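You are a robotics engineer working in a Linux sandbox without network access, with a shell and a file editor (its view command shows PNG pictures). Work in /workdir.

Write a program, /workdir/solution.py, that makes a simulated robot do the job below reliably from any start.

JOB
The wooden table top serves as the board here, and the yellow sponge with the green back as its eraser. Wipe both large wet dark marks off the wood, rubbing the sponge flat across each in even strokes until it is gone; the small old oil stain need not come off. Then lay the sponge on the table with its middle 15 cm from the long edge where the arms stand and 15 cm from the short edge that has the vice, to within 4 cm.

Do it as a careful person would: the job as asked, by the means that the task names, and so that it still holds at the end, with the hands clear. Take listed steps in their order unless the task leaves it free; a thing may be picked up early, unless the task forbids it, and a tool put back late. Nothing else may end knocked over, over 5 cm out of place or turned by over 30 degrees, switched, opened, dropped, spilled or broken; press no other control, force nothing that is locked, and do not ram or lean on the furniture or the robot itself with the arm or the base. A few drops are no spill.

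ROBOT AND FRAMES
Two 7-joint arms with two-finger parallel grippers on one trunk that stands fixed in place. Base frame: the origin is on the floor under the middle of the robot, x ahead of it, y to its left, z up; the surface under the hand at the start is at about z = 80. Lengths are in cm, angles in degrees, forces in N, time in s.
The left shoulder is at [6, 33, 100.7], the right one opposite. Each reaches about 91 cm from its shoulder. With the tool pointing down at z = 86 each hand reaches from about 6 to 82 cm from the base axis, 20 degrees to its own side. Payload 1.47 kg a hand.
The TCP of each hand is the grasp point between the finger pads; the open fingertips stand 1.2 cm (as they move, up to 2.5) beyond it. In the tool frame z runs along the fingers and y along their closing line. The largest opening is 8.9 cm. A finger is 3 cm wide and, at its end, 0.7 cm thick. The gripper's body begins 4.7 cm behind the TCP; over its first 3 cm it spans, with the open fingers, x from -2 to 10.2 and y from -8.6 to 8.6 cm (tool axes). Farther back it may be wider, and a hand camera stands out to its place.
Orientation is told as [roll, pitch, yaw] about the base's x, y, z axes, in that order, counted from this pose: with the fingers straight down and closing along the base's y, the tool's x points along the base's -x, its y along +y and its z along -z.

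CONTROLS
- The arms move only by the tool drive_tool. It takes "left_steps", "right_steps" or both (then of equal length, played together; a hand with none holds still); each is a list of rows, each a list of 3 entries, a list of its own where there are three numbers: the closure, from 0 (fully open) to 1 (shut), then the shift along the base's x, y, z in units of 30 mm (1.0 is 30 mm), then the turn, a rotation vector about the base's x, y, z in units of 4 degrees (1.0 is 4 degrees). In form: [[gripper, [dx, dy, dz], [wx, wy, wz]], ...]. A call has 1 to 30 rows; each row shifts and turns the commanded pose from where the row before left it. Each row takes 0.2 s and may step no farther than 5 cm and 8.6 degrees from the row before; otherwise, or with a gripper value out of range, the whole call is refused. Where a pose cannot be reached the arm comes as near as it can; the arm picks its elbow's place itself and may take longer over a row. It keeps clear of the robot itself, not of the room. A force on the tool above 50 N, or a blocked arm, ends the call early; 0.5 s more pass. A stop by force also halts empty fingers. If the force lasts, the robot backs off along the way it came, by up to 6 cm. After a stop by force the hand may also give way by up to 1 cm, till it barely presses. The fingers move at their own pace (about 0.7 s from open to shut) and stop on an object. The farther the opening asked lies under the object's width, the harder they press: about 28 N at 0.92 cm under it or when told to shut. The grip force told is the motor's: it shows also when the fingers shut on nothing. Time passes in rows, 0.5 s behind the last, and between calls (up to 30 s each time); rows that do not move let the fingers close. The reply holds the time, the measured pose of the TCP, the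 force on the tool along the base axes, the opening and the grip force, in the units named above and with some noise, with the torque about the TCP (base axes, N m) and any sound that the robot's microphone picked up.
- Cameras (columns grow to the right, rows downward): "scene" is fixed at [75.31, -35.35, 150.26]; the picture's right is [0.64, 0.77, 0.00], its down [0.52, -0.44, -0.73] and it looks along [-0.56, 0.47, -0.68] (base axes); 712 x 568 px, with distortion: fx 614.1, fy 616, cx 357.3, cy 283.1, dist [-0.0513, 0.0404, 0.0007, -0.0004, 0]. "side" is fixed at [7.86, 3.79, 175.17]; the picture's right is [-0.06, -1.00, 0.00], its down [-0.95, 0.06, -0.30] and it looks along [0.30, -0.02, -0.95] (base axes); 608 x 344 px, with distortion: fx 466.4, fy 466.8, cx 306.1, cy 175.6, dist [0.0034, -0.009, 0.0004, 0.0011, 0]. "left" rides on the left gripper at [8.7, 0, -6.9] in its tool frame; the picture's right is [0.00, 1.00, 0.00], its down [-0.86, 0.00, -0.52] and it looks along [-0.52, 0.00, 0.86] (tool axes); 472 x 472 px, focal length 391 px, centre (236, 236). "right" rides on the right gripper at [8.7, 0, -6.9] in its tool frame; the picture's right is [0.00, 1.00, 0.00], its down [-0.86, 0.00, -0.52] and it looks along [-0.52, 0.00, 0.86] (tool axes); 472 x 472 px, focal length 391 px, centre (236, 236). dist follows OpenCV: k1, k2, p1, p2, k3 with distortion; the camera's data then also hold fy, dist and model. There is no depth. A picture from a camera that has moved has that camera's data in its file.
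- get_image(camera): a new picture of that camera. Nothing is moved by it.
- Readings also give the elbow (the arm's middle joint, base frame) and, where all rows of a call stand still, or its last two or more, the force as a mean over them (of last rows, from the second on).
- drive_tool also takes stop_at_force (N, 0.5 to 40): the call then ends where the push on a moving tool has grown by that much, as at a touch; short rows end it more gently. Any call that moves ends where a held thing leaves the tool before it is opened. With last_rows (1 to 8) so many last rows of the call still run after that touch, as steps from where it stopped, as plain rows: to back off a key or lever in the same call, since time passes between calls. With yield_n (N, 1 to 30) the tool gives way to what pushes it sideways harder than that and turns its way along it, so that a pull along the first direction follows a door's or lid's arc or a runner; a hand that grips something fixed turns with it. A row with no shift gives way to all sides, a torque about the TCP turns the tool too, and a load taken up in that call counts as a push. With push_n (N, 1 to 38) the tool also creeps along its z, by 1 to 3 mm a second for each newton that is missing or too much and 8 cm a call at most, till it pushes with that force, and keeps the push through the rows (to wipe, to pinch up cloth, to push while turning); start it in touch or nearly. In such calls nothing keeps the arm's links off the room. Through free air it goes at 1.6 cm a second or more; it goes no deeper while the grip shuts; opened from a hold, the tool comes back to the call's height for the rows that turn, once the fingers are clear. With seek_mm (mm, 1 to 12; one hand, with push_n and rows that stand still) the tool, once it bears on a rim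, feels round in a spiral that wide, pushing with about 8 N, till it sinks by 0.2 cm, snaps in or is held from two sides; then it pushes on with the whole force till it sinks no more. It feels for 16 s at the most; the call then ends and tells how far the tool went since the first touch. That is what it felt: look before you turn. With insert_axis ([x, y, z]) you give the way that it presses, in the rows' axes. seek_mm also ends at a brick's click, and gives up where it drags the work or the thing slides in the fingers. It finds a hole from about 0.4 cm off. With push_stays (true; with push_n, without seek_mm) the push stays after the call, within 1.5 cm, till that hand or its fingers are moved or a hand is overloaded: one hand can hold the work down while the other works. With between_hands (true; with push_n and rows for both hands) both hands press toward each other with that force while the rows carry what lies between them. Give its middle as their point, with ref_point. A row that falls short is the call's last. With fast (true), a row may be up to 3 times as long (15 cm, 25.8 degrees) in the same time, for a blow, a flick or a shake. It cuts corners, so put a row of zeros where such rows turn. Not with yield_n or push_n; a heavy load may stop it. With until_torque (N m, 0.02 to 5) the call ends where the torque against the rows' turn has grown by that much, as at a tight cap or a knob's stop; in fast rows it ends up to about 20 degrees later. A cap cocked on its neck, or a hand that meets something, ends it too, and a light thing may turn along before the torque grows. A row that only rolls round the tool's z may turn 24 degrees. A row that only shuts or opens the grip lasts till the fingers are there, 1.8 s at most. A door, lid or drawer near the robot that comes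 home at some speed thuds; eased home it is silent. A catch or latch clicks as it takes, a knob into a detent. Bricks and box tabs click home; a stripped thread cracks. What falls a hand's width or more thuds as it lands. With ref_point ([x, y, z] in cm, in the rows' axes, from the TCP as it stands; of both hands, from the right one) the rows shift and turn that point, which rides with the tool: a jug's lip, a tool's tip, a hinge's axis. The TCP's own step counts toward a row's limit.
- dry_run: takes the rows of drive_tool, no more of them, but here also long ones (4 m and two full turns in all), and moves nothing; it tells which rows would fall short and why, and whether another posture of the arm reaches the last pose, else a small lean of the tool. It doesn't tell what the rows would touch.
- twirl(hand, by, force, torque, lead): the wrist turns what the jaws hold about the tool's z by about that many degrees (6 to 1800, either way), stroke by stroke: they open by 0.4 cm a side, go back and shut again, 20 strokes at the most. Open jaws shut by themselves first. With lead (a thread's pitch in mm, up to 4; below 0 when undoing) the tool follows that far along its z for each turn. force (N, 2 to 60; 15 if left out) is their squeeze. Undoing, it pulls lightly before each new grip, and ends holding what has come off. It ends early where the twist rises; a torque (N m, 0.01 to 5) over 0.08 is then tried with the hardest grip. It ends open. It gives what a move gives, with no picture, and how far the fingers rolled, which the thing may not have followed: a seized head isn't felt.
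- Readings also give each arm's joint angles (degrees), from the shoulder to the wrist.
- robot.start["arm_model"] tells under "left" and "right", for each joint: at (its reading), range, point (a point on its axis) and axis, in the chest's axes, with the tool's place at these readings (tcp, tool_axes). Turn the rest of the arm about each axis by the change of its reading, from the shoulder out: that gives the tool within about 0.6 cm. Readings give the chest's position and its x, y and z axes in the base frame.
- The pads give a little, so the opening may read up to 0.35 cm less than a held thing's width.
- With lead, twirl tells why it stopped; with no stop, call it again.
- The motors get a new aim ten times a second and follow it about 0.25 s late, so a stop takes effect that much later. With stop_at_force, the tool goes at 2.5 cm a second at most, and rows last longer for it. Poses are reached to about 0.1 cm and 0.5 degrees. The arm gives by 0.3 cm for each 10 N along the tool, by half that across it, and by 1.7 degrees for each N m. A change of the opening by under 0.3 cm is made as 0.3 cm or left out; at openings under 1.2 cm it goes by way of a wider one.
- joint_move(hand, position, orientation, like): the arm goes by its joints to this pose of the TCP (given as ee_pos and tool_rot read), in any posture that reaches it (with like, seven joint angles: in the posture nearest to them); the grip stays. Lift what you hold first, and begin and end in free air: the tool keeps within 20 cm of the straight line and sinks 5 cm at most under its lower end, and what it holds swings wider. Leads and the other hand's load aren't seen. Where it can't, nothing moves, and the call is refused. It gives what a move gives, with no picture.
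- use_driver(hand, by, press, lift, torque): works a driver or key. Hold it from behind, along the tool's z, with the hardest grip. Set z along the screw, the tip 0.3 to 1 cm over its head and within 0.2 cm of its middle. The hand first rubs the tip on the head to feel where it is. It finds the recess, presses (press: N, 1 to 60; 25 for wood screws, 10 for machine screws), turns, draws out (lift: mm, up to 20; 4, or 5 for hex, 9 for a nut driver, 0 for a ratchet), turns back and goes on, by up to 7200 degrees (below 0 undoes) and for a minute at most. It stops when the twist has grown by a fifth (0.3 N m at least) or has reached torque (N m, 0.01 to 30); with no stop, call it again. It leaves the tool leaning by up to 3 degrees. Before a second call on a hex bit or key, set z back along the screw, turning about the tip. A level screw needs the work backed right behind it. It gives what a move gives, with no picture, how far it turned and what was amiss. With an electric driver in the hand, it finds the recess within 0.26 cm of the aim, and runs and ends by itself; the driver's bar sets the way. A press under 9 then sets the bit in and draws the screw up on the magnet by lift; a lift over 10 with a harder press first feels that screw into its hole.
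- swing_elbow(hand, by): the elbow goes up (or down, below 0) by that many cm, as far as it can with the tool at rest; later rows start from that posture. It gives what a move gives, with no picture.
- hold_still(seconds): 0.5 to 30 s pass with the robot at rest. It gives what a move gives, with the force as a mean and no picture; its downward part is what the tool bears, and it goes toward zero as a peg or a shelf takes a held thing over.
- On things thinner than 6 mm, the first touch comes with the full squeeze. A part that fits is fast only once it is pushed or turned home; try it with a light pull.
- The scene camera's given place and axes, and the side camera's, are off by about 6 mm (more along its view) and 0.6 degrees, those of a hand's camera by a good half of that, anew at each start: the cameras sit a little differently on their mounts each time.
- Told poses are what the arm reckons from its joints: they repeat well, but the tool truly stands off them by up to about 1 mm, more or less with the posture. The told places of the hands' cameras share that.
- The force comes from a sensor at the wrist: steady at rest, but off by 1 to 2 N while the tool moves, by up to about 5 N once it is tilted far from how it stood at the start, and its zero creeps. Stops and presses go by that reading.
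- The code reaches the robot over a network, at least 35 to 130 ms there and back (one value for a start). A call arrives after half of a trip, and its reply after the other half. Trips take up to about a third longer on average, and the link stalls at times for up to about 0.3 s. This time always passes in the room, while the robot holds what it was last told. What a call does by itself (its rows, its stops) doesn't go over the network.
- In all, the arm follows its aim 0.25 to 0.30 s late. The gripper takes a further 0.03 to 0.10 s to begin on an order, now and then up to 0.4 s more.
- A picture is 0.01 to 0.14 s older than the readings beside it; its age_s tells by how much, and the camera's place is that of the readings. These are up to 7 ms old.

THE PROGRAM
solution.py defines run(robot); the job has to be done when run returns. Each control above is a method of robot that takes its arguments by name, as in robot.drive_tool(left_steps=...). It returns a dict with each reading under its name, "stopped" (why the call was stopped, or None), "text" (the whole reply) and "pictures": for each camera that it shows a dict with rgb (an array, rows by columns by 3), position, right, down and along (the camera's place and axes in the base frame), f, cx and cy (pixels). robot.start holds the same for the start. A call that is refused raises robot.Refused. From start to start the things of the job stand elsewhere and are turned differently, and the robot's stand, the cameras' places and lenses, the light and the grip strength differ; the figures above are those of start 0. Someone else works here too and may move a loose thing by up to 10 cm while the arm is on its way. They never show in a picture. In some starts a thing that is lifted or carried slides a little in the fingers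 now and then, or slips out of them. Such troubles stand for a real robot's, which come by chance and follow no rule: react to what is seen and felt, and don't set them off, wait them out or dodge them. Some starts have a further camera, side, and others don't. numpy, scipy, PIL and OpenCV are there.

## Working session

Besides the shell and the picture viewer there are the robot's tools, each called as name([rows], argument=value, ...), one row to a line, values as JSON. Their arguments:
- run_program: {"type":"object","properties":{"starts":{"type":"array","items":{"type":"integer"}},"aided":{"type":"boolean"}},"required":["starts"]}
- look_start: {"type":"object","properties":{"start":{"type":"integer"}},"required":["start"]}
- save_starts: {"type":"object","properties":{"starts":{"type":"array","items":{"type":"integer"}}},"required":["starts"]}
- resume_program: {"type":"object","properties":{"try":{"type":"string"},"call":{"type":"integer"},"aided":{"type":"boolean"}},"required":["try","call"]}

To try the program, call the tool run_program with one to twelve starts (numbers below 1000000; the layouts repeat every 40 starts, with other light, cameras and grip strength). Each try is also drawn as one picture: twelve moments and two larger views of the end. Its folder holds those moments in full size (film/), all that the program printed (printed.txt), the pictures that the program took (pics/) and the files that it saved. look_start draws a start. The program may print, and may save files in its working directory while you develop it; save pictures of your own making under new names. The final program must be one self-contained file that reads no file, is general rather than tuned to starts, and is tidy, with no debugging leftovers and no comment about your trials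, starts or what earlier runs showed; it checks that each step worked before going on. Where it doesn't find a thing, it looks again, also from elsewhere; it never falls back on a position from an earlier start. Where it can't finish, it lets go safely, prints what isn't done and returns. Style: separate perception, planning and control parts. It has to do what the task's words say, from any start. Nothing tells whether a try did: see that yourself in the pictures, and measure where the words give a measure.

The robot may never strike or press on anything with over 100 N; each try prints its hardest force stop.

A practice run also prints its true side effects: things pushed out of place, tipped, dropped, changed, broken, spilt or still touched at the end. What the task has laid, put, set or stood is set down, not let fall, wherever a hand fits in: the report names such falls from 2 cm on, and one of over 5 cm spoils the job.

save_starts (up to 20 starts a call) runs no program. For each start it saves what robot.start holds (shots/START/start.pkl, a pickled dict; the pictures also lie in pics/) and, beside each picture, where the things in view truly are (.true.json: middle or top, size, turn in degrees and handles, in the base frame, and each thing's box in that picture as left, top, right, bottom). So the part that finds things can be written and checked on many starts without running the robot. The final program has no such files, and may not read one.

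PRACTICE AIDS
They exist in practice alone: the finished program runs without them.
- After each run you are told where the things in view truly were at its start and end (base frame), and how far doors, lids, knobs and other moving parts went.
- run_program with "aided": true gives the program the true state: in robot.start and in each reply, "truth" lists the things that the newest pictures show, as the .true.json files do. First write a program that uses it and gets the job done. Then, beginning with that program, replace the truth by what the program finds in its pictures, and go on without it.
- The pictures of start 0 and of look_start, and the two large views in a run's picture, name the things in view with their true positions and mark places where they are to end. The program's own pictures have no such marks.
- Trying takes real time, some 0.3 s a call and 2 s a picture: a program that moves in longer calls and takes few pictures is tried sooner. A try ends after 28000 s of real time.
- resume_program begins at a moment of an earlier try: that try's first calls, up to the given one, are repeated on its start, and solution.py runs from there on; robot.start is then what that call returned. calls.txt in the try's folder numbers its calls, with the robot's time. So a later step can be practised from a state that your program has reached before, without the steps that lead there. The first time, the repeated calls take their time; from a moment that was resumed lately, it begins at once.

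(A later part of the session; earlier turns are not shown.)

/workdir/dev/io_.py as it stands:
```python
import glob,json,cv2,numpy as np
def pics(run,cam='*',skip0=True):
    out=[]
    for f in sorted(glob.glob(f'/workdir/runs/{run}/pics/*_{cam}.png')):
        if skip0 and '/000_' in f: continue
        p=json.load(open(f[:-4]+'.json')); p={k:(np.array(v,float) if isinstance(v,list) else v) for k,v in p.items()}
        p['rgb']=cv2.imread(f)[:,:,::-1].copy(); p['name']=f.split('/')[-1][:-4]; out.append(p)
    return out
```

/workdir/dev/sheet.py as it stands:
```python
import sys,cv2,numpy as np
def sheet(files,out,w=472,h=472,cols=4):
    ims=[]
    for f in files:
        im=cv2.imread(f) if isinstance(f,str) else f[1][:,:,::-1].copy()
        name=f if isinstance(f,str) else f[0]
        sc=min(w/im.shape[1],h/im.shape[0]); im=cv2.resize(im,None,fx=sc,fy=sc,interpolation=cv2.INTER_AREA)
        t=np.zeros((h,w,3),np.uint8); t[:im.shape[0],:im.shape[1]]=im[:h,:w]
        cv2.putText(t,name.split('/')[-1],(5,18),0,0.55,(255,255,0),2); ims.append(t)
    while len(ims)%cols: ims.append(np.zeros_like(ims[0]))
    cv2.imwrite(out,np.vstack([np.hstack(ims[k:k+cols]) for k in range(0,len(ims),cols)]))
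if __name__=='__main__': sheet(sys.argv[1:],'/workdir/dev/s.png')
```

```bash
cd /workdir && cat -n dev/main.py | sed -n 755,900p; cat runs/005_start8/log.txt | cut -c1-170 | head -150
```

```text
   755	    # Wiping and laying down
   756	
   757	    def inspect(self, mark):
   758	        """A view of the mark by the free hand, with the sponge held out of the way."""
   759	        self.carry_to(waiting_point(self.table, self.holder, mark))
   760	        observer = other(self.holder)
   761	        view = TopView(self.look_at(observer, GRID[mark].mean(axis=0)))
   762	        self.park(observer)
   763	        return view
   764	
   765	    def rub(self, points):
   766	        """One round of even strokes through the points, from beside the mark."""
   767	        arm = self.arms[self.holder]
   768	        self.carry_to(points[0])
   769	        self.check_grip()
   770	        self.touch_down()
   771	        going = arm.press()
   772	        for start, end in zip(points, points[1:]):
   773	            going = going and arm.stroke(end - start)
   774	            fingertips_clear = arm.pose.z - FINGERTIP_DEPTH > TABLE_Z + 0.2
   775	            if not (going and fingertips_clear and arm.gripping):
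   776	                raise BadGrip
   777	        self.check_grip()
   778	        self.lift()
   779	
   780	    def wipe(self, index):
   781	        """Rub the mark in rounds until the pictures show it gone."""
   782	        mark = self.marks[index]
   783	        first = previous = self.inspect(mark)
   784	        for seen_now in find_marks(first.wet, first.glint, first.wood):
   785	            if (seen_now & mark).any():
   786	                mark = self.marks[index] = mark | seen_now
   787	        clutter = thick_parts(first.seen & ~first.wood & ~first.wet & ~grown(mark, 1.5), 1.0)
   788	        wet = mark
   789	        for _ in range(MAX_ROUNDS):
   790	            self.rub(plan_strokes(self.table, wet, clutter))
   791	            latest = self.inspect(mark)
   792	            gone, still_wet = judge_wiping(mark, first, previous, latest)
   793	            if gone:
   794	                break
   795	            previous, wet = latest, mark | still_wet
   796	            self.marks[index] = self.marks[index] | wet
   797	        else:
   798	            self.stubborn += 1
   799	        del self.marks[index]
   800	
   801	    def lay(self):
   802	        """Lay the sponge on its place, and measure where it lies once the hand has left it."""
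   803	        goal = goal_point(self.table)
   804	        self.carry_to(goal)
   805	        self.check_grip()
   806	        self.let_go()
   807	        self.search_sponge()
   808	        self.laid = distance(self.sponge.centre, goal) < GOAL_TOLERANCE
   809	
   810	    def work(self):
   811	        self.survey()
   812	        if self.sponge is None:
   813	            self.search_sponge()
   814	        for _ in range(MAX_TRIES * (MARK_COUNT + 2)):
   815	            try:
   816	                index, hand = plan_next(self.table, self.marks, self.holder, self.sponge)
   817	                if self.take(hand):
   818	                    self.lay() if index is None else self.wipe(index)
   819	            except BadGrip:
   820	                self.rest_sponge()
   821	            if self.laid:
   822	                return
   823	        raise Trouble("the sponge could not be kept in hand")
   824	
   825	    def withdraw(self):
   826	        if self.holder:
   827	            self.let_go()
   828	        for hand in HANDS:
   829	            self.park(hand)
   830	
   831	    def not_done(self):
   832	        wet = MARK_COUNT if self.table is None else (
   833	            MARK_COUNT - len(self.table.marks) + len(self.marks) + self.stubborn)
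   834	        return ([f"{wet} of the wet marks not seen to be gone"] if wet else []) + (
   835	            [] if self.laid else ["the sponge is not laid on its place"])
   836	
   837	
   838	def run(robot):
   839	    job = Job(robot)
   840	    for stage in (job.work, job.withdraw):
   841	        try:
   842	            stage()
   843	        except (Trouble, robot.Refused) as reason:
   844	            print(f"Stopped: {reason}")
   845	    missing = job.not_done()
   846	    print("Not done: " + "; ".join(missing) if missing
   847	          else "Done: both marks are wiped off and the sponge lies on its place.")
   0.0 > survey
   6.6     l 29  P(25.9,58.1,107.9 y-128 l0) F [0.1, 0.1, -0.3] w 8.88 0.0 j7 7.0 
  11.5     r 21  P(47.6,-21.6,112.2 y-165 l6) F [0.1, 0.3, -0.1] w 8.88 0.0 j7 2.8 
  11.5 = find_sponge None
  13.2     r 4  P(58.1,-15.8,109.5 y-162 l32) F [0.3, 0.3, 0.1] w 8.88 0.1 j7 2.4 
  13.2 = find_sponge None
  17.0     r 14  P(25.9,-58.0,108.0 y129 l0) F [0.4, 0.4, 0.2] w 8.88 0.1 j7 21.9 
  20.9     l 12  P(59.0,23.9,109.7 y170 l30) F [0.2, -0.4, 0.0] w 8.88 0.0 j7 -2.4 
  20.9 = find_sponge S(71.7,10.0 y51)
  23.8     l 6  P(45.0,6.0,110.9 y145 l16) F [0.6, 0.3, -0.1] w 8.88 0.1 j7 -5.8 
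  23.8 = find_sponge None
  25.9     l 6  P(45.8,27.2,113.1 y171 l0) F [0.4, 0.1, -0.6] w 8.88 0.0 j7 -2.7 
  25.9 = find_sponge None
  25.9 = plan_next (1 left)
  25.9 > pick_up left
  29.2     l 9  P(70.7,10.6,98.6 y-131 l0) F [0.7, 0.1, 0.4] w 8.0 0.1 j7 69.6  left hand out of reach, approached as far as the arm can: row 9 (row 9: the arm is stretch
  30.8     l 1  P(70.7,10.6,98.3 y-131 l0) F [0.0, 0.3, 0.2] w 8.0 0.1 j7 70.3  left hand out of reach, approached as far as the arm can: row 1 (row 1: the arm is stretch
  31.6     l 1  P(70.7,10.5,98.3 y-131 l0) F [0.0, 0.0, 0.1] w 8.0 0.0 j7 70.3  left hand out of reach, approached as far as the arm can: row 1 (row 1: the arm is stretch
  31.6 = find_sponge S(71.7,10.1 y50)
  32.8     l 1  P(71.7,10.1,95.0 y-130 l0) F [-0.3, -0.4, -1.1] w 8.0 0.1 j7 71.2 
  33.9     l 2  P(71.7,10.1,91.0 y-130 l0) F [0.6, 0.4, 0.4] w 8.0 0.1 j7 72.1 
  33.9 = still_in_place True
  37.9     l 16 s P(71.7,10.1,83.3 y-130 l0) F [0.4, 0.0, 0.2] w 8.0 0.1 j7 72.3 
  37.9 = still_in_place True
  39.3     l 1  P(71.7,10.1,83.7 y-130 l0) F [-0.4, 0.2, 3.7] w 4.08 8.7 j7 72.2 
  40.5     l 2  P(71.7,10.1,86.6 y-130 l0) F [0.1, -0.1, 0.3] w 4.12 6.9 j7 72.1 
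  40.5 = plan_next (1 left)
  40.5 > wipe 1
  40.5 > inspect mask102.8
  41.6     l 2  P(72.6,7.0,87.0 y-130 l0) F [0.2, -0.2, -0.5] w 4.12 7.3 j7 73.2 
  45.9     l 18  P(41.1,22.2,87.0 y179 l0) F [0.1, -0.6, -0.3] w 4.12 6.9 j7 13.4 
  50.4     r 15  P(42.3,-2.4,111.0 y-140 l16) F [0.2, 0.0, -0.2] w 8.88 0.1 j7 -0.8 
  55.1     r 15  P(26.0,-57.9,108.0 y129 l0) F [0.2, 0.0, 0.1] w 8.88 0.1 j7 21.7 
  55.1 > rub ([41.4 11.6] [ 41.2 -10.5] [41.4 11.6])
  57.0     l 6  P(41.4,11.4,87.0 y179 l0) F [0.2, 0.2, -0.1] w 4.12 6.6 j7 29.5 
  57.0 silhouette 0.86
  59.2     l 7 s P(41.4,11.4,84.0 y179 l0) F [0.0, -0.1, 2.5] w 4.16 8.3 j7 31.2 
  61.4     l 8 p P(41.4,11.4,83.5 y179 l0) F [-0.4, -0.1, 7.3] w 4.16 9.8 j7 32.1 
  65.9     l 19 p P(41.4,-10.3,83.2 y180 l1) F [0.4, 5.1, 7.6] w 4.16 9.7 j7 60.5 
  70.3     l 19 p P(41.6,11.1,83.2 y179 l0) F [0.0, -5.5, 8.0] w 4.16 10.0 j7 32.0 
  71.8     l 4 p P(45.0,11.3,83.1 y179 l0) F [-5.5, -0.5, 9.2] w 4.16 9.5 j7 31.7 
  76.3     l 19 p P(45.2,-10.3,83.2 y180 l1) F [0.2, 5.1, 7.6] w 4.16 9.8 j7 56.7 
  80.8     l 19 p P(45.3,11.0,83.1 y179 l0) F [0.0, -5.4, 7.9] w 4.16 9.9 j7 31.5 
  82.2     l 4 p P(48.8,11.2,83.1 y179 l0) F [-4.6, -0.7, 8.3] w 4.16 9.4 j7 30.7 
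  86.7     l 19 p P(49.0,-10.4,83.2 y180 l1) F [0.3, 4.7, 8.1] w 4.16 9.0 j7 53.0 
  91.1     l 19 p P(49.1,10.9,83.2 y179 l0) F [0.0, -5.3, 7.9] w 4.16 9.8 j7 30.3 
  91.1 silhouette 0.83
  92.3     l 2  P(49.0,11.4,86.5 y180 l0) F [0.4, 0.3, -0.5] w 4.08 7.1 j7 29.1 
  93.1     l 1  P(49.1,10.9,87.0 y179 l1) F [0.5, -0.5, -0.4] w 4.04 7.3 j7 28.7 
  93.1 > inspect mask107.8
  95.2     l 7  P(41.1,22.2,87.0 y179 l0) F [0.8, -0.2, -0.1] w 4.04 7.5 j7 14.2 
  99.8     r 15  P(42.0,-2.2,111.0 y-139 l17) F [0.3, 0.3, 0.1] w 8.88 0.0 j7 -0.9 
 104.5     r 15  P(26.0,-57.9,108.0 y129 l0) F [0.1, 0.1, 0.1] w 8.88 0.1 j7 21.1 
 104.5 = judge_wiping (False mask0.0)
 104.5 > rub ([41.4 11.6] [ 41.2 -10.5] [41.4 11.6])
 106.4     l 6  P(41.5,11.5,87.0 y179 l0) F [0.2, 0.0, -0.2] w 4.04 7.8 j7 29.7 
 106.4 silhouette 0.81
 108.6     l 7 s P(41.5,11.5,83.9 y179 l0) F [-0.6, 0.5, 3.0] w 4.08 8.2 j7 31.1 
 110.9     l 8 p P(41.5,11.5,83.4 y179 l0) F [0.0, 0.4, 6.2] w 4.16 9.4 j7 31.4 
 115.3     l 19 p P(41.5,-10.3,83.2 y180 l0) F [-0.6, 4.9, 7.3] w 4.16 9.6 j7 59.4 
 119.7     l 19 p P(41.7,11.2,83.1 y179 l1) F [0.0, -5.5, 8.1] w 4.16 10.2 j7 31.3 
 121.2     l 4 p P(45.1,11.4,83.1 y179 l0) F [-5.0, -0.4, 8.3] w 4.16 10.1 j7 30.7 
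 125.7     l 19 p P(45.3,-10.3,83.1 y179 l1) F [0.0, 4.7, 8.0] w 4.16 9.6 j7 55.8 
 130.2     l 19 p P(45.5,11.1,83.1 y179 l1) F [0.2, -5.4, 8.1] w 4.16 9.9 j7 30.4 
 131.6     l 4 p P(49.0,11.3,83.1 y179 l0) F [-5.0, -0.8, 7.8] w 4.16 9.4 j7 29.6 
 136.1     l 19 p P(49.2,-10.3,83.1 y179 l1) F [-0.1, 4.7, 7.5] w 4.16 10.1 j7 52.1 
 140.5     l 19 p P(49.2,11.0,83.1 y179 l1) F [-0.1, -4.9, 7.5] w 4.16 10.0 j7 29.3 
 140.5 silhouette 0.82
 141.7     l 2  P(49.0,11.4,86.4 y179 l0) F [0.7, -0.3, -0.2] w 4.08 7.5 j7 28.4 
 142.5     l 1  P(49.2,11.0,87.0 y179 l1) F [0.2, 0.1, -0.2] w 4.08 7.7 j7 27.8 
 142.5 > inspect mask107.8
 144.6     l 7  P(41.2,22.2,87.1 y180 l0) F [0.0, -0.1, -0.1] w 4.08 7.1 j7 14.6 
 149.0     r 15  P(42.1,-2.1,111.0 y-140 l16) F [0.0, -0.1, 0.0] w 8.88 0.0 j7 -1.0 
 152.8     r 15  P(25.9,-58.0,107.9 y129 l0) F [0.0, 0.3, 0.1] w 8.88 0.1 j7 21.1 
 152.8 = judge_wiping (True mask0.0)
 152.8 = plan_next (0 right)
 152.8 > rest_sponge
 154.1     l 2  P(40.0,20.7,86.9 y179 l0) F [-0.1, 0.2, 0.0] w 4.08 7.4 j7 16.2 
 154.1 > let_go
 156.2     l 7 s P(40.0,20.6,83.9 y179 l0) F [0.1, 0.1, 2.5] w 4.08 8.4 j7 16.9 
 157.4     l 1  P(40.0,20.6,83.8 y179 l0) F [0.3, 0.0, 0.0] w 8.0 0.0 j7 17.2 
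 158.8     l 4  P(40.0,20.6,98.1 y179 l0) F [0.2, -0.3, 0.1] w 8.0 0.1 j7 15.6 
 158.8 = plan_next (0 right)
 158.8 > pick_up right
 162.5     l 11  P(26.1,58.0,108.0 y-129 l0) F [0.5, -0.1, 0.4] w 8.0 0.2 j7 12.8 
 167.4     r 21  P(40.1,20.6,98.0 y179 l0) F [0.3, 0.1, 0.2] w 8.0 0.0 j7 67.3 
 167.4 = find_sponge S(39.5,20.7 y180)
 169.2     r 1  P(39.5,20.7,95.0 y-180 l0) F [0.2, 0.1, 0.0] w 8.0 0.1 j7 67.4 
 170.5     r 3  P(39.4,20.7,91.0 y-180 l0) F [-0.2, 0.1, 0.3] w 8.0 0.0 j7 68.0 
 170.5 = still_in_place True
 174.5     r 16 s P(39.5,20.7,83.3 y-180 l0) F [0.1, 0.2, 0.0] w 8.0 0.0 j7 69.3 
 174.5 = still_in_place True
 176.0     r 1  P(39.6,20.8,83.8 y-180 l0) F [-0.2, -0.3, 4.4] w 4.16 9.0 j7 69.4 
 177.9     r 2  P(39.5,20.7,86.6 y-180 l0) F [-0.2, 0.4, -0.4] w 4.08 7.5 j7 68.7 
 177.9 = plan_next (0 right)
 177.9 > wipe 0
 177.9 > inspect mask107.2
 186.6     r 37  P(40.2,-53.0,86.8 y179 l0) F [0.1, 0.5, -0.3] w 4.08 6.4 j7 -27.8 
 191.1     l 19  P(35.6,-13.9,109.4 y123 l33) F [0.0, -0.5, -1.0] w 8.0 0.1 j7 -7.1 
 195.7     l 19  P(26.1,58.3,108.0 y-128 l0) F [0.4, 0.3, 0.6] w 8.0 0.1 j7 12.7 
 195.7 > rub ([ 39.8 -13.6] [ 39.5 -36.1] [ 39.8 -13.6])
 200.5     r 20  P(39.9,-13.5,87.0 y179 l0) F [-0.1, 0.5, -0.8] w 4.08 7.3 j7 28.2 
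 200.5 silhouette 0.85
 202.6     r 7 s P(39.9,-13.5,84.0 y179 l0) F [-0.3, 0.0, 2.8] w 4.12 8.0 j7 29.5 
 204.9     r 8 p P(40.0,-13.5,83.5 y179 l0) F [-0.8, -0.3, 6.4] w 4.16 9.6 j7 29.9 
 209.3     r 19 p P(39.9,-35.8,83.2 y180 l1) F [0.2, 5.6, 7.8] w 4.2 9.8 j7 -4.5 
 213.8     r 19 p P(40.0,-13.7,83.2 y179 l1) F [0.2, -5.0, 7.6] w 4.2 9.9 j7 30.5 
 215.1     r 3 p P(43.0,-13.5,83.2 y179 l0) F [-5.5, 0.0, 8.5] w 4.2 9.9 j7 29.8 
 219.5     r 19 p P(43.2,-35.7,83.2 y180 l1) F [0.2, 5.2, 7.8] w 4.2 9.8 j7 -4.1 
 223.9     r 19 p P(43.4,-13.8,83.2 y179 l1) F [0.4, -5.7, 8.5] w 4.2 9.6 j7 30.3 
 225.2     r 3 p P(46.3,-13.5,83.2 y179 l0) F [-5.2, -0.1, 7.5] w 4.2 9.6 j7 29.4 
 229.7     r 19 p P(46.5,-35.7,83.2 y180 l1) F [0.2, 5.7, 7.6] w 4.2 9.8 j7 -3.6 
 234.2     r 19 p P(46.7,-13.8,83.2 y179 l1) F [0.2, -5.0, 8.0] w 4.2 10.1 j7 29.6 
 234.2 silhouette 0.79
 235.3     r 2  P(46.5,-13.7,86.6 y179 l0) F [0.2, -0.1, -0.7] w 4.08 7.1 j7 28.0 
 235.3 > inspect mask112.0
 240.0     r 20  P(40.3,-53.0,87.0 y179 l0) F [0.3, 0.3, -0.4] w 4.08 7.3 j7 -27.7 
 245.6     l 19  P(35.9,-13.9,109.4 y123 l34) F [0.7, -0.8, 0.3] w 8.0 0.1 j7 -7.7 
 251.0     l 19  P(26.1,57.7,108.1 y-129 l0) F [1.0, -0.1, -0.1] w 8.0 0.0 j7 13.1 
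 251.0 = judge_wiping (False mask0.0)
 251.0 > rub ([ 39.8 -13.6] [ 39.5 -36.1] [ 39.8 -13.6])
 255.9     r 20  P(39.9,-13.6,87.0 y180 l0) F [-0.1, 0.1, -0.2] w 4.08 7.2 j7 27.5 
 255.9 silhouette 0.77
 258.1     r 7 s P(39.9,-13.6,84.0 y180 l0) F [-0.4, 0.3, 2.7] w 4.12 7.7 j7 29.0 
 260.3     r 8 p P(40.0,-13.5,83.5 y180 l0) F [-0.4, -0.1, 6.5] w 4.2 9.4 j7 29.3 
 264.8     r 19 p P(39.9,-35.8,83.2 y180 l0) F [0.0, 5.4, 7.5] w 4.2 9.9 j7 -5.1 
 269.2     r 19 p P(40.0,-13.8,83.2 y179 l0) F [0.4, -4.9, 7.8] w 4.2 9.6 j7 29.8 
 270.5     r 3 p P(43.1,-13.5,83.2 y180 l0) F [-4.4, 0.0, 7.1] w 4.16 9.0 j7 29.3 
 274.9     r 19 p P(43.2,-35.8,83.3 y180 l0) F [0.3, 5.4, 7.5] w 4.2 10.0 j7 -4.7 
 279.3     r 19 p P(43.4,-13.9,83.2 y179 l0) F [0.1, -4.8, 7.6] w 4.2 9.9 j7 29.5 
 280.6     r 3 p P(46.4,-13.6,83.2 y180 l0) F [-5.1, 0.0, 8.2] w 4.2 9.6 j7 28.8 
 285.1     r 19 p P(46.6,-35.8,83.2 y180 l0) F [0.3, 5.1, 7.3] w 4.2 9.4 j7 -4.1 
 289.5     r 19 p P(46.8,-13.9,83.2 y179 l0) F [0.0, -4.9, 7.9] w 4.2 9.1 j7 29.1 
 289.5 silhouette 0.80
 290.7     r 2  P(46.6,-13.6,86.6 y180 l0) F [0.1, 0.1, -0.5] w 4.08 6.6 j7 27.3 
 290.7 > inspect mask112.0
 295.3     r 20  P(40.1,-53.1,87.1 y179 l0) F [0.1, 0.3, -0.2] w 4.08 7.4 j7 -28.1 
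 300.6     l 19  P(36.0,-13.7,109.5 y123 l34) F [0.3, -0.6, 0.0] w 8.0 0.1 j7 -8.5 
 306.2     l 19  P(25.9,57.9,107.9 y-129 l0) F [0.8, -0.1, 0.0] w 8.0 0.1 j7 12.8 
 306.2 = judge_wiping (True mask0.0)
 306.2 = plan_next (None right)
 306.2 > lay
 314.8     r 36  P(44.2,18.2,87.0 y179 l0) F [0.2, 0.3, -0.2] w 4.08 6.4 j7 63.5 
 314.8 silhouette 0.78
 314.8 > let_go
 316.9     r 7 s P(44.1,18.3,84.0 y179 l0) F [-0.2, 0.2, 2.7] w 4.12 8.3 j7 63.9 
 317.9     r 1  P(44.1,18.3,83.8 y179 l0) F [0.2, 0.5, -0.1] w 8.03 0.0 j7 63.9 
 319.6     r 4  P(44.1,18.2,98.1 y179 l0) F [0.1, 0.3, 0.4] w 8.03 0.1 j7 61.9 
 319.6 > search_sponge
 324.2     r 20  P(25.9,-58.1,108.1 y129 l0) F [0.4, 0.1, 0.3] w 8.03 0.1 j7 18.8 
```

```bash
cd /workdir/dev && cat held.py && python held.py 005_start8 && ls ../runs/005_start8/pics | head -80
```

```text
import sys,cv2,numpy as np,main as M
from io_ import pics
from sheet import sheet
out=[]
for run in sys.argv[1:]:
  for p in pics(run):
    if 'dist' in p or p['position'][2]>96: continue
    m=M.held_silhouette(p);im=p['rgb'].copy()
    cv2.drawContours(im,cv2.findContours(m.astype('u1'),cv2.RETR_LIST,cv2.CHAIN_APPROX_NONE)[0],-1,(255,0,255),2)
    out.append((p['name']+' z%.1f'%p['position'][2],im))
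sheet(out,'s.png',w=260,h=260,cols=7)
000_left.json
000_left.png
000_right.json
000_right.png
000_scene.json
000_scene.png
000_side.json
000_side.png
004_right.json
004_right.png
007_right.json
007_right.png
011_left.json
011_left.png
013_left.json
013_left.png
015_left.json
015_left.png
021_left.json
021_left.png
024_left.json
024_left.png
027_left.json
027_left.png
029_left.json
029_left.png
035_right.json
035_right.png
039_left.json
039_left.png
055_left.json
055_left.png
061_right.json
061_right.png
065_left.json
065_left.png
079_left.json
079_left.png
085_right.json
085_right.png
095_right.json
095_right.png
098_right.json
098_right.png
101_right.json
101_right.png
103_right.json
103_right.png
109_left.json
109_left.png
113_right.json
113_right.png
126_right.json
126_right.png
131_left.json
131_left.png
135_right.json
135_right.png
148_right.json
148_right.png
153_left.json
153_left.png
157_right.json
157_right.png
164_left.json
164_left.png
166_scene.json
166_scene.png
```

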